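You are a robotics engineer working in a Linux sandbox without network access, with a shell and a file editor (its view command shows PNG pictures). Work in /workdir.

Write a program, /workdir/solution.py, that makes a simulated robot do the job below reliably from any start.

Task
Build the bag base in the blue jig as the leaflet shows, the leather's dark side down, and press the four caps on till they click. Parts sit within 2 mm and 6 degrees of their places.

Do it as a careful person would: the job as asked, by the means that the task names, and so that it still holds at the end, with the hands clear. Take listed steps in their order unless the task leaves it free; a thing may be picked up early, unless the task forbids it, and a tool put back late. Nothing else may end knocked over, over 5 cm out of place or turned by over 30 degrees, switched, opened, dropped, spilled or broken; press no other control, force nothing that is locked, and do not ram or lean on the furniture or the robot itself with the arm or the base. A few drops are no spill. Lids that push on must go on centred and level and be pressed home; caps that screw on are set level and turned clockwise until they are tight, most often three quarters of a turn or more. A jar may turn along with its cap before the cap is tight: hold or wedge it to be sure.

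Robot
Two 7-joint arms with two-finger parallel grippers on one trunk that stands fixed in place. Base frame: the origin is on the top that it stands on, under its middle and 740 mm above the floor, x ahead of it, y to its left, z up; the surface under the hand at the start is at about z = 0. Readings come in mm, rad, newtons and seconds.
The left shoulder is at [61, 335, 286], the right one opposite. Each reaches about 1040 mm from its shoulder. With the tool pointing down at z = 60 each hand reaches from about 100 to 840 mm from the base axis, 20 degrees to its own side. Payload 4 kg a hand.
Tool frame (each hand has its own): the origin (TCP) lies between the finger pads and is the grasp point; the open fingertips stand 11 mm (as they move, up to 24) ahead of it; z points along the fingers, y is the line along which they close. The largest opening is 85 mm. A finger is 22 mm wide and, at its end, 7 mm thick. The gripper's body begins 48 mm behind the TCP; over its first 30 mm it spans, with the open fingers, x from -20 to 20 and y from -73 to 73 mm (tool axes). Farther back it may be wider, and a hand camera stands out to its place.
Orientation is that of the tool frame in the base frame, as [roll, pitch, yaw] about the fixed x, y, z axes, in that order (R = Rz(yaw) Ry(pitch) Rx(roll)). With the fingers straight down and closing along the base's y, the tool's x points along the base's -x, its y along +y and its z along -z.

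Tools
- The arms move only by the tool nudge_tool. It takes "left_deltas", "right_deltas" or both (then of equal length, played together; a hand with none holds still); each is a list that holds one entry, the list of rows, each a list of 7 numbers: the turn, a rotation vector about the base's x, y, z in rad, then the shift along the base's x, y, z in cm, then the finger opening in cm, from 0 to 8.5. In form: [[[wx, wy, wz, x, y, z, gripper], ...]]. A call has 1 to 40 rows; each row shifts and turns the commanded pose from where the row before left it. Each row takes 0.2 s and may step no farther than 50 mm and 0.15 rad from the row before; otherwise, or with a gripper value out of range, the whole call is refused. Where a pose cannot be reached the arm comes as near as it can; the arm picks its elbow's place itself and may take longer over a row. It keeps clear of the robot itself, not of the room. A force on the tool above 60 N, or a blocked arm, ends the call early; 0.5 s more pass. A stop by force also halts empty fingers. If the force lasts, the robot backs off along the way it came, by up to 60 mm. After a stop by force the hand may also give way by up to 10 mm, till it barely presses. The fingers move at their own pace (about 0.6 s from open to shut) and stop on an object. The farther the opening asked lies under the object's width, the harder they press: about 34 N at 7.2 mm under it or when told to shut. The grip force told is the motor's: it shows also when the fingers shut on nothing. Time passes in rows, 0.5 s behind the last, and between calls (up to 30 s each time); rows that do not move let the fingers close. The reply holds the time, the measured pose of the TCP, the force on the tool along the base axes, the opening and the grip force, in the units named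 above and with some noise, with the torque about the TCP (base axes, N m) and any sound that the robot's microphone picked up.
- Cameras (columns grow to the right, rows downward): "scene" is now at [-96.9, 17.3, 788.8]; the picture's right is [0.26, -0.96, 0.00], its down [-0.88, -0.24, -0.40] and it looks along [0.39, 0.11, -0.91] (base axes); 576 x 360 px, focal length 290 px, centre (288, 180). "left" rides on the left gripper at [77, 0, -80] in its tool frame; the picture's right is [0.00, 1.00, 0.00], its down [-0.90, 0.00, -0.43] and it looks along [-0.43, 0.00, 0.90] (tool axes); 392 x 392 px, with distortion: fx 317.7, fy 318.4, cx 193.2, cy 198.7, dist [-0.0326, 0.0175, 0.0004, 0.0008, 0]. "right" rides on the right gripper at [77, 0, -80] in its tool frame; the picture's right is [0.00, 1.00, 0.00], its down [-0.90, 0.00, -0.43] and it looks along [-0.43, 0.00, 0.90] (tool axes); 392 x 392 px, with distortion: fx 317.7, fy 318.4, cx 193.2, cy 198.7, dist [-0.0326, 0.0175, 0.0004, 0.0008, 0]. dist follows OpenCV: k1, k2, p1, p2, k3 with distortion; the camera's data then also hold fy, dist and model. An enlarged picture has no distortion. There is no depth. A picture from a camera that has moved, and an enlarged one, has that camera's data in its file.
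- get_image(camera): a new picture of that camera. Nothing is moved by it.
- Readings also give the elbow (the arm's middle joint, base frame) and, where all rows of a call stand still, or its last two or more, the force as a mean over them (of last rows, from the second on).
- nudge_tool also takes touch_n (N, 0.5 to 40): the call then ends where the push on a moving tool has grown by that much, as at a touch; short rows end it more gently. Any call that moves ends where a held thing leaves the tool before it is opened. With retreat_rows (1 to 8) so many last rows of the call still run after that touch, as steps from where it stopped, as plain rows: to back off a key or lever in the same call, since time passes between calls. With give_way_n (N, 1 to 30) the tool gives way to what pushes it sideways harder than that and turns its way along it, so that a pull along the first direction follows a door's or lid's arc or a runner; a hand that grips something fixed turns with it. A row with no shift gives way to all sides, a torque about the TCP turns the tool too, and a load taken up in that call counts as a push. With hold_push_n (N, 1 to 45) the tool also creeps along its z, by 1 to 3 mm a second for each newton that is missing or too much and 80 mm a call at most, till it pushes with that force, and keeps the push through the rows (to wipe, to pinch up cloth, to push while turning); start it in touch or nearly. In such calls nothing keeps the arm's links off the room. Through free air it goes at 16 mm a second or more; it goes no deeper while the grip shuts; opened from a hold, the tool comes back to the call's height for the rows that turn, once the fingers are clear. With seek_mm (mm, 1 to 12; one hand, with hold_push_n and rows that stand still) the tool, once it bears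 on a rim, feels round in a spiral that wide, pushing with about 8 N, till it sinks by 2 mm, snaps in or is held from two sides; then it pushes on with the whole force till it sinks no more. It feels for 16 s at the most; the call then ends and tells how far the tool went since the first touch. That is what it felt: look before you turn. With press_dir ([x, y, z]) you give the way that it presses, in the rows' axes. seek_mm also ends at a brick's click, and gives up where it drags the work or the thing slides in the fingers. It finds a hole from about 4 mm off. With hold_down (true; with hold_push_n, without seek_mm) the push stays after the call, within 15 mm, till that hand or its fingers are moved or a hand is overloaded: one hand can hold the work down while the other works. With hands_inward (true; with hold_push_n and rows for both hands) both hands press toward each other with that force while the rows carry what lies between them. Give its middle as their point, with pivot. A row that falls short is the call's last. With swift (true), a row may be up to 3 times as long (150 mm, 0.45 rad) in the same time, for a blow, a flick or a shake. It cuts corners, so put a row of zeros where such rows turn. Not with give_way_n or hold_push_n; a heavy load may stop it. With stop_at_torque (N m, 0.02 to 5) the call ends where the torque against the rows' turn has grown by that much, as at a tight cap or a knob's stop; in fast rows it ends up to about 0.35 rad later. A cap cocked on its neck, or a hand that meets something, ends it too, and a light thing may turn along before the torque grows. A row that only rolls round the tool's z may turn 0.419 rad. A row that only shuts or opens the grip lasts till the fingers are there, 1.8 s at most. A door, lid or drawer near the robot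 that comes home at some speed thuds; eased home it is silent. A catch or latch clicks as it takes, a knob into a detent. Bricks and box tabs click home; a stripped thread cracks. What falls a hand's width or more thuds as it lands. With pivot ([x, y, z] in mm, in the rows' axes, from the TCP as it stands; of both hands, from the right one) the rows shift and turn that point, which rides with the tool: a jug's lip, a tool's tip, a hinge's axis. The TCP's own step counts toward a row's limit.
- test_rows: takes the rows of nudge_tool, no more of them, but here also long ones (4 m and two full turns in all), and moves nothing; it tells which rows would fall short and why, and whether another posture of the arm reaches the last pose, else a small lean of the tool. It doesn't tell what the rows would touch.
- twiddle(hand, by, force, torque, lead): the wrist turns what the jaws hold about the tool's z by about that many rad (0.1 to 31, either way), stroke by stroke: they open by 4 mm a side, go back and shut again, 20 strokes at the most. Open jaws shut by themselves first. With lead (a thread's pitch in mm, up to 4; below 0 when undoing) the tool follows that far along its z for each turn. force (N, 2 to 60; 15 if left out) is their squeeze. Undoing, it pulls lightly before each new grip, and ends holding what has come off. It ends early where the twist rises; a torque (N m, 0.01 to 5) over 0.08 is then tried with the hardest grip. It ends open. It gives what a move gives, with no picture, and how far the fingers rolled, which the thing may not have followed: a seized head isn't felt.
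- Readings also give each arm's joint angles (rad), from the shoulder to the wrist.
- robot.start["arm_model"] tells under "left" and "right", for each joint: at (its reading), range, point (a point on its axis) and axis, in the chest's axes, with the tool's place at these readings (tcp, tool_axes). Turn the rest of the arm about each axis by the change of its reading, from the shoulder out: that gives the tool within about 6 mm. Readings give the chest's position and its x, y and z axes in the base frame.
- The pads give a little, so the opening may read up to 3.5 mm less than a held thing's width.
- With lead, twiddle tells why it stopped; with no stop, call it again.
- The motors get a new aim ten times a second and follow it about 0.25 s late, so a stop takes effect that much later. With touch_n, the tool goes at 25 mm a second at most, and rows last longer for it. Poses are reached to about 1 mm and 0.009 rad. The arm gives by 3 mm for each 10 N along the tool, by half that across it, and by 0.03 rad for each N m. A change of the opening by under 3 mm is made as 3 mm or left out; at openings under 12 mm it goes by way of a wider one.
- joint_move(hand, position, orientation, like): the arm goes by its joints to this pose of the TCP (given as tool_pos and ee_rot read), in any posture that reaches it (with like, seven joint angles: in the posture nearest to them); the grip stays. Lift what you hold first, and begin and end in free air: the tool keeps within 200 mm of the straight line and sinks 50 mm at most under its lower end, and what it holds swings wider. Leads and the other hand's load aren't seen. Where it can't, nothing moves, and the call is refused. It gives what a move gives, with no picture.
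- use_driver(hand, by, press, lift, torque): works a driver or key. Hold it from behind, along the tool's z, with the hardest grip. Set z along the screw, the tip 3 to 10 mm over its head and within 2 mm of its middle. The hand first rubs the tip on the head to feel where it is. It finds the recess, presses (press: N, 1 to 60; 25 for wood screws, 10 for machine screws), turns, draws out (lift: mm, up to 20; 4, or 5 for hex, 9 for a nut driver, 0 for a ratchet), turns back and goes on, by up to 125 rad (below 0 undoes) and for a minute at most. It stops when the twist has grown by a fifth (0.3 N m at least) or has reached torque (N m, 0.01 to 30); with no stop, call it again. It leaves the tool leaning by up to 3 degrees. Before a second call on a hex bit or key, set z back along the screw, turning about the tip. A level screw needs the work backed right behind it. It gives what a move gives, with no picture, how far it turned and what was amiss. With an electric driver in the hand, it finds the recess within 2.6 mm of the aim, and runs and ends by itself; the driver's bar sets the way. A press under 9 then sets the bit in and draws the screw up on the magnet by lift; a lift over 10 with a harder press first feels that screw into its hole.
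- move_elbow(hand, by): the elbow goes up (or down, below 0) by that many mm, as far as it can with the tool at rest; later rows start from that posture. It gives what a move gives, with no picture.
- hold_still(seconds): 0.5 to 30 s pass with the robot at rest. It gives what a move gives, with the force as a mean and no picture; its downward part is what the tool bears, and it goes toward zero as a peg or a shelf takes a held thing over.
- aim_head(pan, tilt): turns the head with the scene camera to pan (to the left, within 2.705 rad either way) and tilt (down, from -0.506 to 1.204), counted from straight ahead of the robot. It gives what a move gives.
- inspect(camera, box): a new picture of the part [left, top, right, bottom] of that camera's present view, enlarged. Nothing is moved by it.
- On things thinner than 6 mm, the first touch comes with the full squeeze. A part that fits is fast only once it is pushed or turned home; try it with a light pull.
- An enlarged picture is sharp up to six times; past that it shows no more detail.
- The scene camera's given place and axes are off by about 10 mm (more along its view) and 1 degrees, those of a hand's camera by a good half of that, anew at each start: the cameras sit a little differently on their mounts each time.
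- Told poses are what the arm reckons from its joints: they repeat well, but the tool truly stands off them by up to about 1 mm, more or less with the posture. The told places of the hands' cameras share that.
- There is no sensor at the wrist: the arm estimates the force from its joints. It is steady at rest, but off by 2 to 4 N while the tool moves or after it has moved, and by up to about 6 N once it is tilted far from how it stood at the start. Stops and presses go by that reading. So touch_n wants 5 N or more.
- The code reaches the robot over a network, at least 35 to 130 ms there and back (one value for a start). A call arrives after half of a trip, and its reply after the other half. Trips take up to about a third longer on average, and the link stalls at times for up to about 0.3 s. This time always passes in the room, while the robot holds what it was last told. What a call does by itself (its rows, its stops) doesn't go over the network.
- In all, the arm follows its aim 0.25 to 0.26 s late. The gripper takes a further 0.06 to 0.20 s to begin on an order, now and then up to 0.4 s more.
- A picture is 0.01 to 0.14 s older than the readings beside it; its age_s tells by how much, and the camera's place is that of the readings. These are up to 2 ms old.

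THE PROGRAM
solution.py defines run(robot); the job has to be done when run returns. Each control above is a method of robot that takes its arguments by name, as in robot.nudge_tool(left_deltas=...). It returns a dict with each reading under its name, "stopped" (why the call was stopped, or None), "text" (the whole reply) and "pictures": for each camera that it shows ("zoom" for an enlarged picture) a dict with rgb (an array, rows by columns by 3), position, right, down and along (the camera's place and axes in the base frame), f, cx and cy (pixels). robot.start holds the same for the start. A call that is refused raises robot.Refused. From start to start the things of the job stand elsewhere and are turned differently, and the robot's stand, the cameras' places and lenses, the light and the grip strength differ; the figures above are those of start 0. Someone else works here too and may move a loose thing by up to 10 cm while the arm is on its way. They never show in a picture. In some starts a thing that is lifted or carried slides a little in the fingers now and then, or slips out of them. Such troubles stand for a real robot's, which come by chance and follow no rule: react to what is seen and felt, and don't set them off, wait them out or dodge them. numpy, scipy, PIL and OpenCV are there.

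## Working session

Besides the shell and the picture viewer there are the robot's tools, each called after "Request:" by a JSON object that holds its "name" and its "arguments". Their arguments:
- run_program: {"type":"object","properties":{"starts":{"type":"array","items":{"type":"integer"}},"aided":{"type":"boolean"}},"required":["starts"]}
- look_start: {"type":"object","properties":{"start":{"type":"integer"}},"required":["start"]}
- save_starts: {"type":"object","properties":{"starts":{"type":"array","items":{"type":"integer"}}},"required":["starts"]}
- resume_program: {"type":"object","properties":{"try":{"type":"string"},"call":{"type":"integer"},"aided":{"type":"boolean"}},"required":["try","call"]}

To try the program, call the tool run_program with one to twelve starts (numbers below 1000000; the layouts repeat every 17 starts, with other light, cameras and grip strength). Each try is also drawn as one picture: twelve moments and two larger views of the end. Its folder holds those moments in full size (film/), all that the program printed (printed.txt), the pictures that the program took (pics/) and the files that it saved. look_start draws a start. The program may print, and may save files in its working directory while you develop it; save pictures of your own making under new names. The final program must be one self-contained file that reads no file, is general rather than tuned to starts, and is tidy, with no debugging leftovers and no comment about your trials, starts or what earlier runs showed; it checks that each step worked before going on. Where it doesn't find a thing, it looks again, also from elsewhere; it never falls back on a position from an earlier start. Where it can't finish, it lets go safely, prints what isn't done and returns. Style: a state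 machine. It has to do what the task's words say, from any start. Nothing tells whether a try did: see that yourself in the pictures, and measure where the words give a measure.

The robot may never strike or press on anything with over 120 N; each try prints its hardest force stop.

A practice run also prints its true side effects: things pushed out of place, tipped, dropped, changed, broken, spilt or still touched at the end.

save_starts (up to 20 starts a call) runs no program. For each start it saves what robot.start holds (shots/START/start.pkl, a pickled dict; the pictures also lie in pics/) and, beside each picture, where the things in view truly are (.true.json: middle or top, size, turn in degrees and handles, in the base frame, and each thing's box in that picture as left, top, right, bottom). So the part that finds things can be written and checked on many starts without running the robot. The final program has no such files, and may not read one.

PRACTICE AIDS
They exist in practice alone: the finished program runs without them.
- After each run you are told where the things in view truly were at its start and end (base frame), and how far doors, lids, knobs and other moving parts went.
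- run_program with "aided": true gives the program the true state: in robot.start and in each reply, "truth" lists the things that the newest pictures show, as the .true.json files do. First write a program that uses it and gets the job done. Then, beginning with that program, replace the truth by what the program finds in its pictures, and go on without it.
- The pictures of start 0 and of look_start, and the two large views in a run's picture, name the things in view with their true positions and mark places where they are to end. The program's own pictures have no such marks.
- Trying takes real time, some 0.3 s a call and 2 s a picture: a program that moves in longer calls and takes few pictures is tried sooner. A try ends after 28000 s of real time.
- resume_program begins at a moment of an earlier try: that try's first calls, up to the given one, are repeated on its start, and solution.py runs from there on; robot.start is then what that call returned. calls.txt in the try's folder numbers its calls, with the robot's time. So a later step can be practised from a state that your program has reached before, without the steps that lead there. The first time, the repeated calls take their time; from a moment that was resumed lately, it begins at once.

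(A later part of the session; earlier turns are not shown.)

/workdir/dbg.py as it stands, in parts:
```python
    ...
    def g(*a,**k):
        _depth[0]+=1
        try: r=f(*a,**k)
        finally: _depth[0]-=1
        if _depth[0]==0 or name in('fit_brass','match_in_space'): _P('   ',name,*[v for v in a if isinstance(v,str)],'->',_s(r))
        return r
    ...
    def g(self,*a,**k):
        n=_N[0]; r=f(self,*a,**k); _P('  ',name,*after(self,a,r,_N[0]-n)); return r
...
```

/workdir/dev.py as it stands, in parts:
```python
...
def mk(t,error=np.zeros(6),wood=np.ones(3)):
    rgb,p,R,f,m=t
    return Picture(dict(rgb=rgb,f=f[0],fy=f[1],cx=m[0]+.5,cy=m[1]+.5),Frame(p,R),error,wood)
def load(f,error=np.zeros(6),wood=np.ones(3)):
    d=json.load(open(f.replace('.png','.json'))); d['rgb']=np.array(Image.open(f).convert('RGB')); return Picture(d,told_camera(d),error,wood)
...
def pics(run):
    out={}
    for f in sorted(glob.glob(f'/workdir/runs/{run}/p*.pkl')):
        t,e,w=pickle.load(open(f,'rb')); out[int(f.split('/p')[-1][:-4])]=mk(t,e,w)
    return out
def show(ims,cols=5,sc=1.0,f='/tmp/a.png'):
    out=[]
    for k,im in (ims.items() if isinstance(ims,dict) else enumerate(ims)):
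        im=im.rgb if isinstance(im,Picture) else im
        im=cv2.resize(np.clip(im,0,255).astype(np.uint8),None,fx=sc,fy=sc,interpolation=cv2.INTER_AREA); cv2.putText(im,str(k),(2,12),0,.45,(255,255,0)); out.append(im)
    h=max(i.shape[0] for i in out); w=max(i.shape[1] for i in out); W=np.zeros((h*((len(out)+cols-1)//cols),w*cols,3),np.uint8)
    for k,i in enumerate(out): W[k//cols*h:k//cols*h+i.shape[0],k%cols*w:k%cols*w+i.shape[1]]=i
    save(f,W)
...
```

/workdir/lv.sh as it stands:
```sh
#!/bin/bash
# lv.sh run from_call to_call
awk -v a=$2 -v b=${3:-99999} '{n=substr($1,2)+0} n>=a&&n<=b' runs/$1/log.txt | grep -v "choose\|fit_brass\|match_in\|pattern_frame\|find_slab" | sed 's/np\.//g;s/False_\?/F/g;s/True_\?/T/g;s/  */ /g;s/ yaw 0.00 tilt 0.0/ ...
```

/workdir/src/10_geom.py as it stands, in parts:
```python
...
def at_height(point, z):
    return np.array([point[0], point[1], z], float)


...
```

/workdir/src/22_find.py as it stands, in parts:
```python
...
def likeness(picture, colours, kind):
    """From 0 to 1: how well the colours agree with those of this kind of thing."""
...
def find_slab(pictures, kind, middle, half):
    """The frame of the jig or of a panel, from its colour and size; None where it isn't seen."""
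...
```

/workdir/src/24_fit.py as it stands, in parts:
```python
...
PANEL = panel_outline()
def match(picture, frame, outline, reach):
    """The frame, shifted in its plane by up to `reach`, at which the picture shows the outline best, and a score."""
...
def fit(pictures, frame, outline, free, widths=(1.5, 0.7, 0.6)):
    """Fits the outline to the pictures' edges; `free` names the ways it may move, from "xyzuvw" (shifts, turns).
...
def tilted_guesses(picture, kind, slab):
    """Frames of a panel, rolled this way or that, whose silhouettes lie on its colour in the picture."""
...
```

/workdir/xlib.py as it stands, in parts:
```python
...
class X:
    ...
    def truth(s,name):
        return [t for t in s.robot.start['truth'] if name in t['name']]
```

Request:
{"name": "run_program", "arguments": {"starts": [3,7,13,16,0,9], "aided": true}}

```text
start 3: the program ran to its end; ended at 892 s after 732 calls; force stops 0; side effects: none; picture: runs/029_start3/film.png
truly, at the start (base frame, mm): brown leather panel middle [348.0, 323.0, 23.0], turned -90.0 degrees; grey stiffener panel middle [172.0, 323.0, 23.0], turned -90.0 degrees; red lining panel middle [260.0, 323.0, 23.0], turned -90.0 degrees; brass bag foot middle [410.0, -148.0, 7.0], turned 84.0 degrees; bag base leaflet middle [553.0, 330.0, 133.0], turned -94.0 degrees; bag base board middle [260.0, 53.0, 11.0], turned -90.0 degrees; blue base jig middle [220.0, 53.0, 19.0], turned -90.0 degrees; thread spool middle [635.0, -307.0, 32.0], turned -90.0 degrees; thread spool middle [650.0, -387.0, 32.0], turned -90.0 degrees
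truly, at the end (base frame, mm): brown leather panel middle [293.0, 43.0, 11.0], turned -90.0 degrees; grey stiffener panel middle [172.0, 323.0, 23.0], turned -90.0 degrees; red lining panel middle [260.0, 323.0, 23.0], turned -90.0 degrees; brass bag foot middle [205.0, -22.0, 35.0], turned 136.0 degrees; brass bag foot middle [206.0, 128.0, 35.0], turned -170.0 degrees; brass bag foot middle [235.0, -22.0, 35.0], turned -177.0 degrees; brass bag foot middle [235.0, 128.0, 35.0], turned -34.0 degrees; silver rivet cap middle [290.0, -137.0, 19.0], turned -90.0 degrees; silver rivet cap middle [290.0, -187.0, 19.0], turned -90.0 degrees; silver rivet cap middle [290.0, -287.0, 19.0], turned -90.0 degrees; bag base leaflet middle [553.0, 330.0, 133.0], turned -94.0 degrees
Setback: forced drop
Setback: forced drop
Setback: the fingers met something beside the leather
Setback: the right arm fell short
Setback: the fingers missed the leather
Setback: the fingers missed the leather
Setback: the left arm fell short
Setback: the fingers met something beside the leather
Not done: 0 feet, 3 panels and 4 caps are still to be fitted.

start 7: the program ran to its end; ended at 908 s after 718 calls; force stops 0; side effects: none; picture: runs/029_start7/film.png
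truly, at the start (base frame, mm): brown leather panel middle [348.0, 323.0, 23.0], turned -90.0 degrees; grey stiffener panel middle [172.0, 323.0, 23.0], turned -90.0 degrees; red lining panel middle [260.0, 323.0, 23.0], turned -90.0 degrees; brass bag foot middle [375.0, -212.0, 21.0], turned -57.0 degrees; silver rivet cap middle [290.0, -137.0, 19.0], turned -90.0 degrees; silver rivet cap middle [290.0, -187.0, 19.0], turned -90.0 degrees; silver rivet cap middle [290.0, -237.0, 19.0], turned -90.0 degrees; silver rivet cap middle [290.0, -287.0, 19.0], turned -90.0 degrees; bag base board middle [260.0, 53.0, 11.0], turned -90.0 degrees; blue base jig middle [220.0, 53.0, 19.0], turned -90.0 degrees; bag base leaflet middle [548.0, 383.0, 133.0], turned -99.0 degrees; thread spool middle [635.0, -307.0, 32.0], turned -90.0 degrees; thread spool middle [650.0, -387.0, 32.0], turned -90.0 degrees; thread spool middle [640.0, -467.0, 32.0], turned -90.0 degrees
truly, at the end (base frame, mm): brown leather panel middle [298.0, 22.0, 11.0], turned -88.0 degrees; grey stiffener panel middle [172.0, 323.0, 23.0], turned -90.0 degrees; red lining panel middle [260.0, 323.0, 23.0], turned -90.0 degrees; brass bag foot middle [206.0, -21.0, 35.0], turned -36.0 degrees; brass bag foot middle [235.0, 128.0, 35.0], turned 48.0 degrees; brass bag foot middle [236.0, -22.0, 35.0], turned -169.0 degrees; silver rivet cap middle [290.0, -137.0, 19.0], turned -90.0 degrees; silver rivet cap middle [290.0, -187.0, 19.0], turned -90.0 degrees; silver rivet cap middle [290.0, -287.0, 19.0], turned -90.0 degrees; bag base leaflet middle [548.0, 383.0, 133.0], turned -99.0 degrees
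Setback: forced drop
Setback: the fingers met something beside the leather
Setback: the right arm fell short
Setback: the right arm fell short
Setback: the fingers met something beside the leather
Setback: the right arm fell short
Setback: the right arm fell short
Not done: 0 feet, 3 panels and 4 caps are still to be fitted.

start 13: the program ran to its end; ended at 889 s after 723 calls; force stops 0; side effects: none; picture: runs/029_start13/film.png
truly, at the start (base frame, mm): brown leather panel middle [348.0, 323.0, 23.0], turned -90.0 degrees; grey stiffener panel middle [172.0, 323.0, 23.0], turned -90.0 degrees; red lining panel middle [260.0, 323.0, 23.0], turned -90.0 degrees; brass bag foot middle [168.0, -233.0, 21.0], turned 121.0 degrees; brass bag foot middle [394.0, -233.0, 12.0], turned -123.0 degrees; thread spool middle [635.0, -307.0, 32.0], turned -90.0 degrees; bag base leaflet middle [521.0, 367.0, 133.0], turned -93.0 degrees; bag base board middle [260.0, 53.0, 11.0], turned -90.0 degrees; thread spool middle [650.0, -387.0, 32.0], turned -90.0 degrees; blue base jig middle [220.0, 53.0, 19.0], turned -90.0 degrees; thread spool middle [640.0, -467.0, 32.0], turned -90.0 degrees
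truly, at the end (base frame, mm): brown leather panel middle [294.0, 89.0, 11.0], turned -90.0 degrees; grey stiffener panel middle [172.0, 323.0, 23.0], turned -90.0 degrees; red lining panel middle [260.0, 323.0, 23.0], turned -90.0 degrees; brass bag foot middle [236.0, -22.0, 35.0], turned -116.0 degrees; brass bag foot middle [205.0, 128.0, 35.0], turned 13.0 degrees; brass bag foot middle [205.0, -22.0, 35.0], turned 128.0 degrees; brass bag foot middle [235.0, 128.0, 35.0], turned -124.0 degrees; silver rivet cap middle [290.0, -287.0, 19.0], turned -90.0 degrees; bag base leaflet middle [521.0, 367.0, 133.0], turned -93.0 degrees
Setback: the views of the pockets do not agree
Setback: the left arm was stopped: stopped in row 10 (left hand): the held thing left the tool; the commanded pose is now the measured one
Setback: forced drop
Setback: the left arm fell short
Setback: the fingers missed the leather
Setback: the leather could not be measured
Setback: the left arm fell short
Setback: the left arm fell short
Setback: the leather could not be measured
Not done: 0 feet, 3 panels and 4 caps are still to be fitted.

start 16: the program ran to its end; ended at 911 s after 732 calls; force stops 0; side effects: none; picture: runs/029_start16/film.png
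truly, at the start (base frame, mm): brown leather panel middle [348.0, 323.0, 23.0], turned -90.0 degrees; grey stiffener panel middle [172.0, 323.0, 23.0], turned -90.0 degrees; red lining panel middle [260.0, 323.0, 23.0], turned -90.0 degrees; brass bag foot middle [327.0, -288.0, 21.0], turned -117.0 degrees; bag base leaflet middle [553.0, 348.0, 133.0], turned -91.0 degrees; bag base board middle [260.0, 53.0, 11.0], turned -90.0 degrees; blue base jig middle [220.0, 53.0, 19.0], turned -90.0 degrees; thread spool middle [635.0, -307.0, 32.0], turned -90.0 degrees; thread spool middle [650.0, -387.0, 32.0], turned -90.0 degrees
truly, at the end (base frame, mm): brown leather panel middle [294.0, 81.0, 11.0], turned -90.0 degrees; grey stiffener panel middle [172.0, 323.0, 23.0], turned -90.0 degrees; red lining panel middle [260.0, 323.0, 23.0], turned -90.0 degrees; brass bag foot middle [235.0, 128.0, 35.0], turned 12.0 degrees; brass bag foot middle [236.0, -22.0, 35.0], turned -72.0 degrees; brass bag foot middle [205.0, -22.0, 35.0], turned 154.0 degrees; brass bag foot middle [205.0, 129.0, 35.0], turned -146.0 degrees; silver rivet cap middle [290.0, -137.0, 19.0], turned -90.0 degrees; silver rivet cap middle [290.0, -287.0, 19.0], turned -90.0 degrees; bag base leaflet middle [553.0, 348.0, 133.0], turned -91.0 degrees
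Setback: the left arm was stopped: stopped in row 1 (left hand): the held thing left the tool; the commanded pose is now the measured one
Setback: the left arm was stopped: stopped in row 5 (left hand): the held thing left the tool; the commanded pose is now the measured one
Setback: forced drop
Setback: the fingers met something beside the leather
Setback: the fingers missed the leather
Setback: the leather could not be measured
Setback: the right arm fell short
Setback: the fingers missed the leather
Setback: the fingers missed the leather
Not done: 0 feet, 3 panels and 4 caps are still to be fitted.

start 0: the program ran to its end; ended at 1269 s after 988 calls; force stops 0; side effects: none; picture: runs/029_start0/film.png
truly, at the start (base frame, mm): brown leather panel middle [348.0, 323.0, 23.0], turned -90.0 degrees; grey stiffener panel middle [172.0, 323.0, 23.0], turned -90.0 degrees; red lining panel middle [260.0, 323.0, 23.0], turned -90.0 degrees; thread spool middle [635.0, -307.0, 32.0], turned -90.0 degrees; thread spool middle [650.0, -387.0, 32.0], turned -90.0 degrees; bag base leaflet middle [524.0, 367.0, 133.0], turned -83.0 degrees; bag base board middle [260.0, 53.0, 11.0], turned -90.0 degrees; thread spool middle [640.0, -467.0, 32.0], turned -90.0 degrees; blue base jig middle [220.0, 53.0, 19.0], turned -90.0 degrees
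truly, at the end (base frame, mm): brown leather panel middle [313.0, 122.0, 11.0], turned -97.0 degrees; grey stiffener panel middle [172.0, 323.0, 23.0], turned -90.0 degrees; red lining panel middle [260.0, 323.0, 23.0], turned -90.0 degrees; silver rivet cap middle [290.0, -237.0, 19.0], turned -90.0 degrees; silver rivet cap middle [290.0, -287.0, 19.0], turned -90.0 degrees; bag base leaflet middle [524.0, 367.0, 133.0], turned -83.0 degrees
Setback: forced drop
Setback: no leather is in sight
Setback: no leather is in sight
Setback: no leather is in sight
Setback: no leather is in sight
Setback: no leather is in sight
Setback: no leather is in sight
Setback: no leather is in sight
Not done: 0 feet, 3 panels and 4 caps are still to be fitted.

start 9: the program ran to its end; ended at 1104 s after 1099 calls; force stops 0; side effects: none; picture: runs/029_start9/film.png
truly, at the start (base frame, mm): brown leather panel middle [348.0, 223.0, 23.0], turned -90.0 degrees; grey stiffener panel middle [172.0, 223.0, 23.0], turned -90.0 degrees; red lining panel middle [260.0, 223.0, 23.0], turned -90.0 degrees; brass bag foot middle [112.0, -189.0, 7.0], turned -89.0 degrees; brass bag foot middle [204.0, -377.0, 21.0], turned -49.0 degrees; brass bag foot middle [112.0, -157.0, 7.0], turned 90.0 degrees; silver rivet cap middle [290.0, -287.0, 19.0], turned -90.0 degrees; silver rivet cap middle [290.0, -337.0, 19.0], turned -90.0 degrees; silver rivet cap middle [290.0, -387.0, 19.0], turned -90.0 degrees; bag base leaflet middle [552.0, 246.0, 133.0], turned -83.0 degrees; thread spool middle [635.0, -407.0, 32.0], turned -90.0 degrees; thread spool middle [650.0, -487.0, 32.0], turned -90.0 degrees; thread spool middle [640.0, -567.0, 32.0], turned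 -90.0 degrees; bag base board middle [260.0, -47.0, 11.0], turned -90.0 degrees; blue base jig middle [220.0, -47.0, 19.0], turned -90.0 degrees
truly, at the end (base frame, mm): brown leather panel middle [348.0, 223.0, 23.0], turned -90.0 degrees; grey stiffener panel middle [172.0, 223.0, 23.0], turned -90.0 degrees; red lining panel middle [260.0, 223.0, 23.0], turned -90.0 degrees; brass bag foot middle [80.0, -246.0, 8.0], turned -43.0 degrees; silver rivet cap middle [290.0, -287.0, 19.0], turned -90.0 degrees; silver rivet cap middle [290.0, -337.0, 19.0], turned -90.0 degrees; silver rivet cap middle [290.0, -387.0, 19.0], turned -90.0 degrees; bag base leaflet middle [552.0, 246.0, 133.0], turned -83.0 degrees
Setback: the foot could not be measured
Setback: the left arm fell short
Setback: no way to reach it
Setback: no way to reach it
Setback: no way to reach it
Setback: no way to reach it
Setback: no way to reach it
Setback: no way to reach it
Setback: no way to reach it
Setback: no way to reach it
Not done: 1 feet, 3 panels and 4 caps are still to be fitted.
```

```bash
cd /workdir; for s in 3 7; do n=$(grep -m1 DROP runs/029_start$s/log.txt | sed 's/\[\([0-9]*\).*/\1/'); W=170 ./lv.sh 029_start$s $n $((n+110)) | grep -v "locate\|best_sup\|fit xy\|== recover\|grip\|{'" ; echo; done
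```

```text
[277] DROP leather d 68 s 100 z 80
[283] == survey left 327.4 4 0 0 
[290] truth leather(299,155,19 y-99 t17)
[296] == inspect left 334.8 4 0 0 
[301] == seek left 346.9 4 0 0 
[306] measure_panel leather -> F([299.51 154.7 20.95] yaw 81.51 tilt 14.9)
[306] == flatten left 354.0 4 0 0 
[309] lower 10.50 F [252.93 190.21 10.9 2.99 0. 0. ] [-0.2, 0.4, -0.5] 0.0
[310] shove [300.91 184.82 10.5 3. 0. 0. ] [300.23 182.91 11.2 2.99 0. 0. ] None
[312] == survey left 369.7 4 0 0 
[320] truth leather(334,150,11 y-102 t0)
[326] == inspect left 379.4 4 0 0 
[331] == seek left 391.4 4 0 0 
[336] measure_panel leather -> F([333.58 149.83 16.49] yaw 78.55 tilt 2.4)
[336] == grasp left 397.9 4 0 0 
[341] settle 3 [333.77 149.42 15.75 1.37 0.03 -0.02] [ 0.13 -0.15 -0.43 0.6 5.82 4.39]
[342] lower 5.08 F [333.69 149.26 5.22 1.37 0.04 -0.02] [-0.9, 0.3, -0.3] 67.8
[344] DROP leather d 16 s -10 z 106
[349] == survey left 414.2 4 0 0 
[357] truth leather(270,43,23 y-90 t27) foot(235,128,35 y-34 t0)
[359] truth foot(235,-22,35 y-177 t0)
[363] == inspect left 424.7 4 0 0 
[368] == seek left 437.1 4 0 0 
[373] measure_panel leather -> F([270.54 43.97 25.71] yaw 89.98 tilt 26.6)
[373] == flatten left 442.8 4 0 0 
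[376] lower 29.33 F [220.53 43.94 29.1 -0. 0. 0. ] [-1.4, 0.8, 1.0] 0.0
[377] shove [293.5 43.93 10.5 -0. 0. 0. ] [279.88 43.61 12.8 0. 0. 0. ] stopped in row 21 (left hand): the force on the tool changed by as much as was asked; the commande
[379] == survey left 459.8 4 0 0 

[308] DROP leather d 58 s -30 z 105
[314] == survey left 387.0 4 0 0 
[322] truth leather(279,22,21 y-90 t21)
[328] == inspect left 395.4 4 0 0 
[333] == seek left 407.6 4 0 0 
[338] measure_panel leather -> F([279.02 23.09 20.18] yaw 90.15 tilt 6.5)
[338] == grasp left 414.1 4 0 0 
[343] settle 3 [277.8 23.12 19.5 1.57 -0. 0.11] [ 0.08 0.33 0.26 -2.83 5.17 -0.5 ]
[344] lower 9.80 T [278.36 22.8 16.66 1.57 0. 0.11] [1.8, 0.6, 1.8] 68.1
[344] !! Setback the fingers met something beside the leather
[347] == survey left 424.9 4 0 0 
[361] == inspect left 432.7 4 0 0 
[366] == seek left 446.3 4 0 0 
[371] measure_panel leather -> F([279.37 22.93 23.13] yaw 89.97 tilt 11.3)
[371] == flatten left 453.4 4 0 0 
[374] lower 29.33 F [228.15 22.96 28.6 -0. -0. -0. ] [-0.5, 0.6, 0.8] 0.0
[375] shove [295.9 22.96 10.5 0. 0. 0. ] [283.1 22.89 12.7 -0. 0. -0. ] stopped in row 20 (left hand): the force on the tool changed by as much as was asked; the commande
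[377] == survey left 469.8 4 0 0 
[385] truth leather(297,21,11 y-88 t0)
[391] == inspect left 480.0 4 0 0 
[396] == sweep left 492.5 4 0 0 
```

```bash
cd /workdir; W=190 ./lv.sh 029_start3 379 740 | grep -v "locate\|best_sup\|fit xy\|== recover\|== survey\|== inspect\|settle" | cut -c1-190; python -c "
from dev import *
ims={}
for run,ns in (('029_start3',(306,336,373)),('029_start7',(338,371,396))):
  for n in ns:
    t,e,w=pickle.load(open(f'runs/{run}/p{n:04d}.pkl','rb')); p=mk(t,e,w)
    ims[n]=np.vstack([p.rgb,np.dstack([likeness(p,cv2.GaussianBlur(p.rgb,(0,0),1),'leather')*255]*3)])
show(ims,cols=6,sc=0.65)"
```

```text
[388] truth leather(293,43,11 y-90 t0)
[394] {'leather': [[294.0, 44.0]], 'stiffener': [[170.0, 326.0]], 'lining': [[258.0, 330.0]], 'foot': [], 'cap': [[296.0, -192.0], [295.0, -141.0], [297.0, -295.0], [297.0, -244.0], [519.0, 
[399] == seek left 485.4 4 0 0 
[404] measure_panel leather -> F([292.12 41.24 24.65] yaw 90.64 tilt 5.0)
[404] == grasp left 493.4 4 0 0 
[411] lower 14.04 T [292.71 40.73 21.1 1.58 0.09 0.03] [0.2, 1.8, 2.2] 67.8
[411] !! Setback the fingers met something beside the leather
[413] grip (77.8,) 78.1 0.1
[428] {'leather': [[294.0, 44.0]], 'stiffener': [[170.0, 326.0]], 'lining': [[258.0, 330.0]], 'foot': [], 'cap': [[296.0, -192.0], [295.0, -141.0], [297.0, -295.0], [297.0, -244.0], [519.0, 
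[433] == sweep left 526.2 4 0 0 
[501] == seek right 610.1 4 0 0 
[508] measure_panel leather -> F([293.62 43.43 13.31] yaw 89.91 tilt 0.1)
[508] == grasp right 619.3 4 0 0 
[512] SHORT [293.62 43.43 12.56 -1.57 0. 0. ] [-3.05 -0.33 4.95 0.01 0. -0.01] []
[512] !! Setback the right arm fell short
[514] grip (83.3,) 86.4 8.1
[524] truth foot(205,-22,35 y136 t0)
[530] {'leather': [[294.0, 44.0]], 'stiffener': [[170.0, 326.0]], 'lining': [[260.0, 330.0]], 'foot': [], 'cap': [[296.0, -192.0], [296.0, -141.0], [297.0, -295.0], [297.0, -243.0], [519.0, 
[537] == seek right 652.2 4 0 0 
[541] measure_panel leather -> F([293.57 49.28 28.52] yaw 89.38 tilt 5.9)
[541] == grasp right 657.0 4 0 0 
[546] lower 17.79 F [293.26 49.62 19.67 -1.57 -0.11 -0.05] [0.9, 1.1, 5.0] 68.5
[547] grip (50.0,) 50.9 0.6
[547] !! Setback the fingers missed the leather
[549] grip (60.9,) 61.4 0.1
[565] {'leather': [[294.0, 44.0]], 'stiffener': [[170.0, 326.0]], 'lining': [[260.0, 330.0]], 'foot': [], 'cap': [[296.0, -192.0], [297.0, -295.0], [296.0, -141.0], [297.0, -243.0], [519.0, 
[572] == seek right 693.9 4 0 0 
[576] measure_panel leather -> F([294.11 59.61 32.31] yaw 89.91 tilt 3.9)
[576] == grasp right 698.0 4 0 0 
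[580] lower 21.58 F [293.55 59.66 20.85 -1.58 0.02 -0.06] [0.6, 1.4, 0.4] 68.5
[581] grip (50.0,) 50.6 0.1
[581] !! Setback the fingers missed the leather
[583] grip (60.6,) 61.1 0.0
[598] {'leather': [[294.0, 44.0]], 'stiffener': [[170.0, 326.0]], 'lining': [[260.0, 330.0]], 'foot': [], 'cap': [[296.0, -192.0], [297.0, -295.0], [296.0, -141.0], [297.0, -243.0], [519.0, 
[605] == seek right 730.6 4 0 0 
[617] measure_panel leather -> F([293.07 43.77 13.47] yaw 89.96 tilt 0.8)
[617] == grasp left 748.4 4 0 0 
[623] SHORT [295.47 71.84 10.87 1.57 0.2 -0.01] [-3.11 0.08 3.19 0. -0.01 0.01] []
[623] !! Setback the left arm fell short
[625] grip (82.3,) 82.9 0.0
[636] truth foot(206,128,35 y-170 t0)
[640] {'leather': [[294.0, 44.0]], 'stiffener': [[170.0, 326.0]], 'lining': [[260.0, 330.0]], 'foot': [], 'cap': [[296.0, -192.0], [298.0, -295.0], [296.0, -141.0], [297.0, -243.0], [519.0, 
[645] == sweep left 781.9 4 0 0 
[713] == seek right 865.8 4 0 0 
[720] measure_panel leather -> F([293.8 46.04 27.2 ] yaw 89.20 tilt 6.5)
[720] == grasp right 877.9 4 0 0 
[726] lower 15.49 T [293.41 46.53 20.55 -1.59 0.1 -0.03] [-0.7, 1.2, 1.6] 68.5
[726] !! Setback the fingers met something beside the leather
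[726] == give_up right 884.4 4 0 0 
```

View /tmp/a.png

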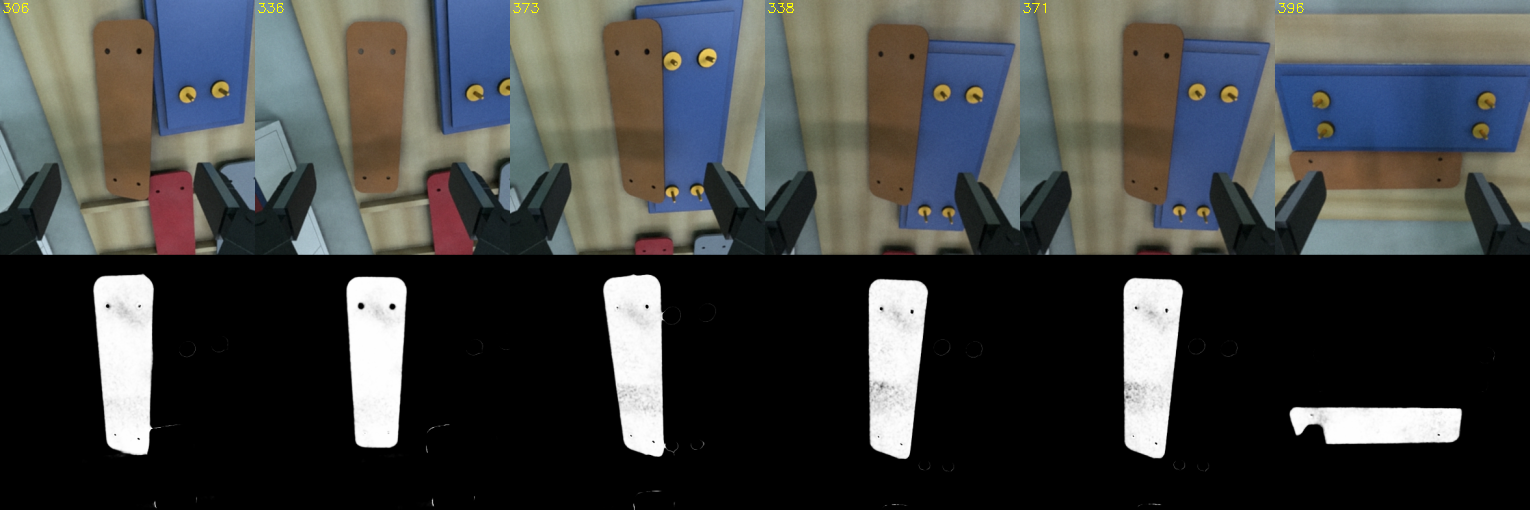

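```bash
cd /workdir; grep -A14 DROP runs/029_start0/log.txt | grep "DROP\|truth\|{" | cut -c1-150; W=200 ./lv.sh 029_start9 60 330 | grep -v "locate\|best_sup\|fit xy\|== recover\|== survey\|== inspect\|settle\|grip"; grep -B12 -m1 '!!' runs/029_start13/log.txt | cut -c1-200;  python -c "
from dev import *
import glob,re
L=open('runs/029_start0/log.txt').read(); n=int(re.search(r'\[(\d+)\] DROP',L)[1])
P=pics('029_start0'); ks=[k for k in P if k>n][:7]; 
show({k:P[k] for k in ks[4:]},cols=3,sc=0.8)"
```

```text
[247] DROP leather d 29 s 79 z 102
[259]       truth leather(313,122,11 y-97 t180)
[265] {'leather': [], 'stiffener': [[170.0, 322.0]], 'lining': [[260.0, 326.0]], 'foot': [], 'cap': [[294.0, -187.0], [293.0, -137.0], [295.0, -288.0]
[60] lower 21.00 T [225.44 -50.1 27.3 1.57 0. -0. ] [0.1, 0.3, 1.3] 0.0
[65] calibrate_camera -> ([-0.01 -2.64 5.59 0. 0. 0. ], F([225.11 -50.57 28. ] yaw 90.37 tilt 0.0), 0.01)
[69] calibrate_camera -> ([-0.01 -2.61 5.51 0. -0. 0.01], F([225.51 -50.92 28. ] yaw 90.04 tilt 0.0), 0.03)
[73] calibrate_camera -> ([ 5.62 1. 7.17 0. -0. 0.01], F([219.97 -46.99 28. ] yaw 90.04 tilt 0.0), 0.07)
[77] calibrate_camera -> ([ 5.9 1.01 7.23 0. -0. 0.01], F([219.8 -46.98 28. ] yaw 90.01 tilt 0.0), 0.14)
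[82] calibrate_camera -> ([ 6.24 0.98 7.22 0. -0. 0. ], F([219.76 -47.02 28. ] yaw 90.03 tilt 0.0), 0.16)
[86] calibrate_camera -> ([ 6.24 1.05 7.22 0. -0. 0. ], F([219.79 -47. 28. ] yaw 90.03 tilt 0.0), 0.22)
[92] == seek left 115.2 0 0 0 
[101] measure_foot -> F([ 203.67 -376.64 18. ])
[101] == grasp left 124.0 0 0 0 
[107] lower 21.70 F [ 203.57 -376.53 21.1 2.62 -0. 0. ] [0.0, -0.7, 0.1] 14.5
[109] == fit_foot left 136.2 0 0 0 F([0.01 0. 3.4 ] yaw 180.00 tilt 179.8)
[119] lower 29.40 T [204.67 27.94 36.1 0. -0. 0. ] [-0.2, -2.2, 1.4] 4.1
[119] insert [204.68 28.07 28. ] 4.30 [0.01 0. 3.4 ] part [204.67 27.94 32.7 ]
[126] truth foot(205,28,35 y160 t0)
[126] == seek left 158.3 1 0 0 
[134] measure_foot -> F([ 296.91 -205.8 18. ])
[134] == grasp left 166.7 1 0 0 
[139] lower 20.50 F [ 296.95 -205.09 20.1 0. 0. 0. ] [-0.1, -1.0, 1.0] 14.5
[141] == fit_foot left 175.5 1 0 0 F([ 0.03 -0. 3.5 ] yaw 180.00 tilt 179.9)
[153] lower 28.92 T [234.83 28.24 35.5 -0. 0. 0. ] [0.4, -1.2, 1.0] 4.1
[153] insert [235.03 28.12 28. ] 5.00 [ 0.03 -0. 3.5 ] part [234.79 28.24 32. ]
[160] truth foot(235,28,35 y-168 t0)
[160] == seek left 196.6 2 0 0 
[168] measure_foot -> None
[168] !! Setback the foot could not be measured
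[182] truth foot(80,-246,8 y-43 t90)
[187] {'leather': [[346.0, 228.0]], 'stiffener': [[168.0, 226.0]], 'lining': [[256.0, 226.0]], 'foot': [[120.0, -159.0], [87.0, -245.0]], 'cap': [[300.0, -294.0], [298.0, -241.0], [303.0, -346.0], [30
[194] == seek left 243.2 2 0 0 
[201] measure_foot -> F([ 115.34 -156.7 5.16] yaw 0.47 tilt 94.3)
[201] == grasp left 249.6 2 0 0 
[205] lower -0.76 F [ 102.35 -156.79 0.1 0.01 0. 0. ] [0.2, -0.4, 1.5] 14.5
[207] == set_down left 257.0 2 0 0 F([-12.98 -0. -5.28] yaw 0.00 tilt 85.5)
[216] SHORT [320. -28.96 42.63 4.71 1.05 0. ] [ 0.6 -0.67 6.78 0. -0.01 0.01] ['left hand out of reach, approached as far as the arm can: row 2 (row 2: joint 6 at its end (1 is at the shoulder); short
[216] !! Setback the left arm fell short
[219] == set_down left 277.2 2 0 0 F([-12.98 -0. -5.28] yaw 0.00 tilt 85.5)
[228] lower 12.63 T [340.62 -9.27 26.28 4.72 1.05 0.01] [-0.2, -0.7, 4.3] 3.6
[234] == seek left 298.8 2 0 0 
[238] truth foot(341,-28,21 y-44 t0)
[241] measure_foot -> F([340.46 -27.55 18. ])
[241] == grasp left 308.0 2 0 0 
[246] lower 22.00 F [340.71 -27.2 20.9 1.57 -0. 0. ] [-0.1, -2.0, 1.3] 13.9
[248] == fit_foot left 317.3 2 0 0 F([0.26 0. 2.9 ] yaw 180.00 tilt 179.8)
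[257] lower 29.68 T [ 205.42 -121.69 35.2 -0. -0. 0. ] [0.1, -2.0, 0.8] 4.1
[257] insert [ 204.9 -121.94 28. ] 4.70 [0.26 0. 2.9 ] part [ 205.17 -121.69 32.3 ]
[264] truth foot(205,-122,35 y-134 t0)
[264] == seek left 336.7 3 0 0 
[275] measure_foot -> F([ 82.17 -243.89 6.67] yaw -134.52 tilt 87.2)
[275] == grasp left 354.3 3 0 0 
[314] !! Setback no way to reach it
[329] {'leather': [[346.0, 228.0]], 'stiffener': [[168.0, 226.0]], 'lining': [[256.0, 226.0]], 'foot': [[87.0, -245.0]], 'cap': [[300.0, -294.0], [298.0, -241.0], [305.0, -397.0], [303.0, -344.0], [39
[37]     locate_circle -> (F([235.76  -8.17  28.  ] yaw 0.00 tilt 0.0), 0.27)
[37]     calibrate_camera -> ([-13.23 -20.04   0.5   -0.     0.01  -0.  ], F([204.68  80.71  28.  ] yaw 89.93 tilt 0.0), 0.19)
[41]     locate_circle -> (F([179.19 162.26  28.  ] yaw 0.00 tilt 0.0), 0.00)
[41]     locate_circle -> (F([215.58 162.51  28.  ] yaw 0.00 tilt 0.0), 0.00)
[41]     locate_circle -> (F([191.4   -6.22  28.  ] yaw 0.00 tilt 0.0), 0.42)
[41]     locate_circle -> (F([239.06   6.2   28.  ] yaw 0.00 tilt 0.0), 0.25)
[41]     calibrate_camera -> ([-13.23 -20.04   0.5   -0.     0.01  -0.  ], F([204.68  80.71  28.  ] yaw 89.93 tilt 0.0), 0.19)
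[45]     locate_circle -> (F([178.32 147.4   28.  ] yaw 0.00 tilt 0.0), 0.00)
[45]     locate_circle -> (F([239.01 160.74  28.  ] yaw 0.00 tilt 0.0), 0.27)
[45]     locate_circle -> (F([192.18 -17.38  28.  ] yaw 0.00 tilt 0.0), 0.21)
[45]     locate_circle -> (F([237.57   2.15  28.  ] yaw 0.00 tilt 0.0), 0.00)
[45]     calibrate_camera -> ([-13.23 -20.04   0.5   -0.     0.01  -0.  ], F([204.68  80.71  28.  ] yaw 89.93 tilt 0.0), 0.19)
[45] !! Setback the views of the pockets do not agree
```

View /tmp/a.png

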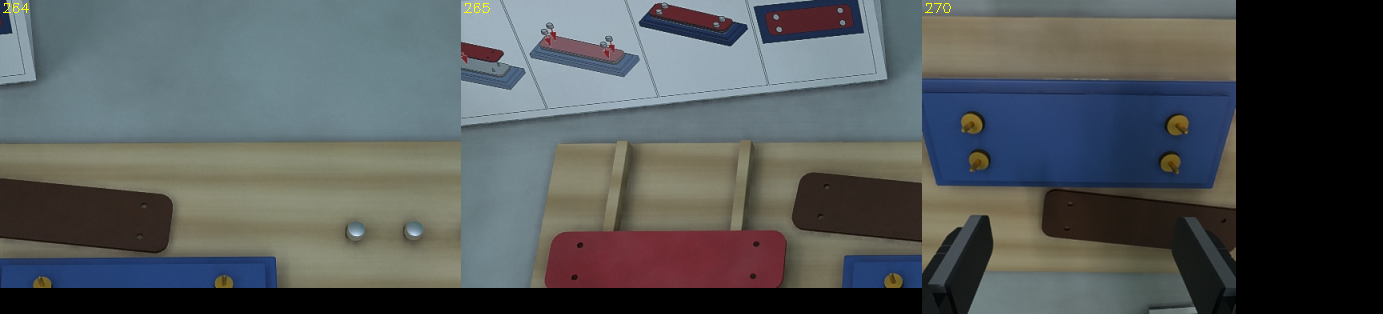

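```bash
cd /workdir; cat > e10.py <<'E'
from dev import *
import re,sys
for run in sys.argv[1:]:
    L=open(f'runs/{run}/log.txt').read().split('\n'); truth={}
    for l in L:
        for m in re.finditer(r'(leather|stiffener|lining)\(([-\d,]+) y(-?\d+) t(\d+)\)',l): truth[m[1]]=m[0]
        m=re.match(r'\[(\d+)\] +measure_panel (\w+)',l)
        if m:
            n=int(m[1]); kind=m[2]; t,e,w=pickle.load(open(f'runs/{run}/p{n:04d}.pkl','rb')); p=mk(t,e,w)
            if kind not in truth: continue
            c=np.array([float(v) for v in re.search(r'\(([-\d,]+)',truth[kind])[1].split(',')])
            sl=find_slab([p],kind,at_height(c,24),150.)
            flat,_=fit([p],sl,PANEL,'xyzw',widths=(5,2.5,1.5)); r=[fit([p],flat,PANEL,'xyzuvw')]
            G=tilted_guesses(p,kind,sl); r+=[fit([p],g,PANEL,'xyzuvw') for g in G]
            print(run[4:],n,truth[kind],'|',' '.join('z%.0f t%.0f %.2f;'%(f.p[2],np.degrees(f.tilt),s) for f,s in r),'| G',' '.join('z%.0f t%.0f;'%(g.p[2],np.degrees(g.tilt)) for g in G[:2]))
E
python e10.py 029_start3 029_start7 029_start13 029_start16 | cut -c1-210
```

```text
start3 268 leather(348,323,23 y-90 t0) | z25 t1 0.86; z25 t1 0.87; z25 t1 0.86; z25 t1 0.87; z25 t1 0.87; z25 t1 0.87; | G z24 t1; z24 t0;
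start3 306 leather(299,155,19 y-99 t17) | z21 t15 0.59; z21 t15 0.62; z21 t15 0.64; z32 t30 0.45; z21 t9 0.52; z32 t30 0.45; | G z25 t3; z20 t23;
start3 336 leather(334,150,11 y-102 t0) | z17 t2 0.70; z17 t2 0.72; z17 t2 0.72; z17 t2 0.72; z16 t2 0.72; z17 t2 0.72; | G z10 t5; z10 t3;
start3 373 leather(270,43,23 y-90 t27) | z11 t5 0.41; z26 t27 0.69; z26 t26 0.69; z33 t39 0.44; z26 t26 0.69; z33 t39 0.46; | G z25 t32; z25 t32;
start3 404 leather(293,43,11 y-90 t0) | z27 t2 0.50; z25 t5 0.50; z25 t5 0.55; z24 t5 0.51; z25 t5 0.54; z25 t5 0.50; | G z10 t6; z11 t14;
start3 508 leather(293,43,11 y-90 t0) | z16 t1 0.51; z13 t0 0.92; z14 t0 0.61; z13 t0 0.92; z13 t0 0.89; z13 t0 0.91; | G z10 t3; z8 t9;
start3 541 leather(293,43,11 y-90 t0) | z32 t2 0.48; z28 t6 0.61; z28 t6 0.41; z28 t6 0.60; z25 t6 0.58; z28 t6 0.52; | G z10 t5; z18 t21;
start3 576 leather(293,43,11 y-90 t0) | z33 t7 0.50; z14 t3 0.44; z21 t4 0.50; z21 t4 0.50; z30 t5 0.50; z21 t4 0.50; | G z9 t5; z9 t2;
start3 617 leather(293,43,11 y-90 t0) | z14 t2 0.50; z13 t1 0.80; z13 t1 0.82; z13 t1 0.81; z13 t0 0.56; z13 t1 0.81; | G z12 t6; z10 t5;
start3 720 leather(293,43,11 y-90 t0) | z31 t3 0.54; z27 t6 0.51; z27 t6 0.51; z27 t6 0.52; z31 t5 0.47; z27 t6 0.50; | G z10 t4; z10 t3;
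start7 299 leather(348,323,23 y-90 t0) | z25 t1 0.80; z25 t1 0.81; z25 t1 0.81; z25 t1 0.81; z25 t1 0.81; z25 t1 0.81; | G z24 t1; z24 t1;
start7 338 leather(279,22,21 y-90 t21) | z20 t7 0.57; z21 t8 0.56; z22 t12 0.47; z31 t28 0.49; z23 t13 0.49; z46 t39 0.51; | G z21 t5; z20 t27;
start7 371 leather(279,22,21 y-90 t21) | z22 t14 0.44; z27 t7 0.53; z24 t18 0.41; z30 t27 0.56; z24 t18 0.41; z30 t27 0.54; | G z29 t3; z21 t28;
start7 472 leather(297,21,11 y-88 t0) | z18 t3 0.53; z14 t1 0.75; z14 t0 0.93; z14 t0 0.92; z14 t0 0.92; z14 t0 0.92; | G z18 t9; z14 t1;
start7 514 leather(298,21,11 y-88 t0) | z14 t1 0.76; z14 t1 0.75; z14 t1 0.76; z14 t1 0.75; z14 t1 0.75; z14 t1 0.75; | G z14 t4; z14 t6;
start7 549 leather(298,21,11 y-88 t0) | z25 t3 0.47; z15 t1 0.78; z15 t1 0.78; z15 t1 0.77; z15 t1 0.78; z15 t1 0.77; | G z13 t2; z13 t1;
start7 590 leather(298,21,11 y-88 t0) | z15 t2 0.69; z23 t10 0.67; z15 t2 0.69; z15 t2 0.69; z15 t2 0.69; z15 t2 0.69; | G z32 t1; z13 t2;
start7 702 leather(298,22,11 y-88 t0) | z21 t2 0.59; z14 t0 0.96; z14 t0 0.96; z14 t0 0.96; z14 t0 0.96; z14 t0 0.96; | G z13 t2; z13 t1;
start13 331 leather(348,323,23 y-90 t0) | z25 t0 0.97; z25 t0 0.97; z25 t0 0.97; z25 t0 0.97; z25 t0 0.97; z25 t0 0.97; | G z23 t1; z23 t1;
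start13 366 leather(269,90,24 y-90 t27) | z10 t7 0.57; z26 t27 0.85; z26 t27 0.85; z45 t45 0.29; z26 t27 0.85; z50 t42 0.34; | G z25 t32; z25 t32;
start13 395 leather(294,89,11 y-90 t0) | z27 t3 0.60; z27 t4 0.55; z15 t1 0.64; z15 t1 0.64; z15 t1 0.64; z15 t1 0.64; | G z23 t2; z11 t2;
start13 497 leather(294,89,11 y-90 t0) | z31 t5 0.51; z20 t3 0.46; z19 t3 0.47; z20 t3 0.45; z19 t3 0.47; z20 t3 0.45; | G z11 t0; z12 t6;
start13 533 leather(294,89,11 y-90 t0) | z25 t9 0.41; z20 t4 0.41; z20 t4 0.42; z23 t5 0.40; z23 t5 0.42; z23 t5 0.40; | G z12 t5; z12 t6;
start13 568 leather(294,89,11 y-90 t0) | z29 t1 0.51; z35 t11 0.34; z15 t2 0.59; z24 t5 0.62; z16 t2 0.58; z16 t2 0.59; | G z31 t2; z12 t6;
start13 601 leather(294,89,11 y-90 t0) | z12 t1 0.55; z14 t1 0.86; z18 t3 0.62; z14 t1 0.86; z14 t1 0.85; z14 t1 0.86; | G z13 t4; z12 t20;
start13 716 leather(294,89,11 y-90 t0) | z30 t9 0.52; z28 t2 0.48; z27 t6 0.43; z26 t6 0.48; z27 t6 0.47; z27 t5 0.48; | G z22 t4; z10 t1;
start16 324 leather(348,323,23 y-90 t0) | z26 t1 0.94; z26 t1 0.95; z26 t1 0.95; z26 t1 0.95; z26 t1 0.95; z26 t1 0.95; | G z24 t0; z24 t0;
start16 363 leather(292,81,18 y-90 t15) | z21 t14 0.72; z21 t14 0.72; z21 t14 0.71; z23 t3 0.61; z46 t20 0.34; z21 t14 0.71; | G z18 t1; z19 t21;
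start16 392 leather(294,81,11 y-90 t0) | z27 t5 0.53; z25 t5 0.56; z25 t5 0.56; z21 t4 0.57; z33 t3 0.43; z25 t5 0.54; | G z15 t13; z13 t7;
start16 491 leather(294,81,11 y-90 t0) | z31 t2 0.47; z28 t6 0.49; z28 t6 0.49; z28 t6 0.48; z28 t6 0.49; z25 t5 0.48; | G z10 t2; z10 t1;
start16 527 leather(294,81,11 y-90 t0) | z35 t7 0.42; z27 t6 0.50; z27 t6 0.51; z26 t6 0.47; z27 t6 0.50; z26 t6 0.47; | G z13 t9; z16 t17;
start16 556 leather(294,81,11 y-90 t0) | z37 t1 0.51; z14 t2 0.87; z14 t2 0.86; z14 t2 0.87; z14 t2 0.87; z14 t2 0.87; | G z11 t2; z11 t1;
start16 592 leather(294,81,11 y-90 t0) | z31 t6 0.50; z25 t5 0.48; z25 t5 0.48; z27 t6 0.52; z26 t6 0.50; z25 t5 0.48; | G z11 t4; z11 t5;
start16 720 leather(294,81,11 y-90 t0) | z31 t5 0.46; z29 t5 0.54; z31 t4 0.59; z30 t5 0.56; z27 t6 0.56; z39 t12 0.51; | G z10 t2; z10 t2;
```

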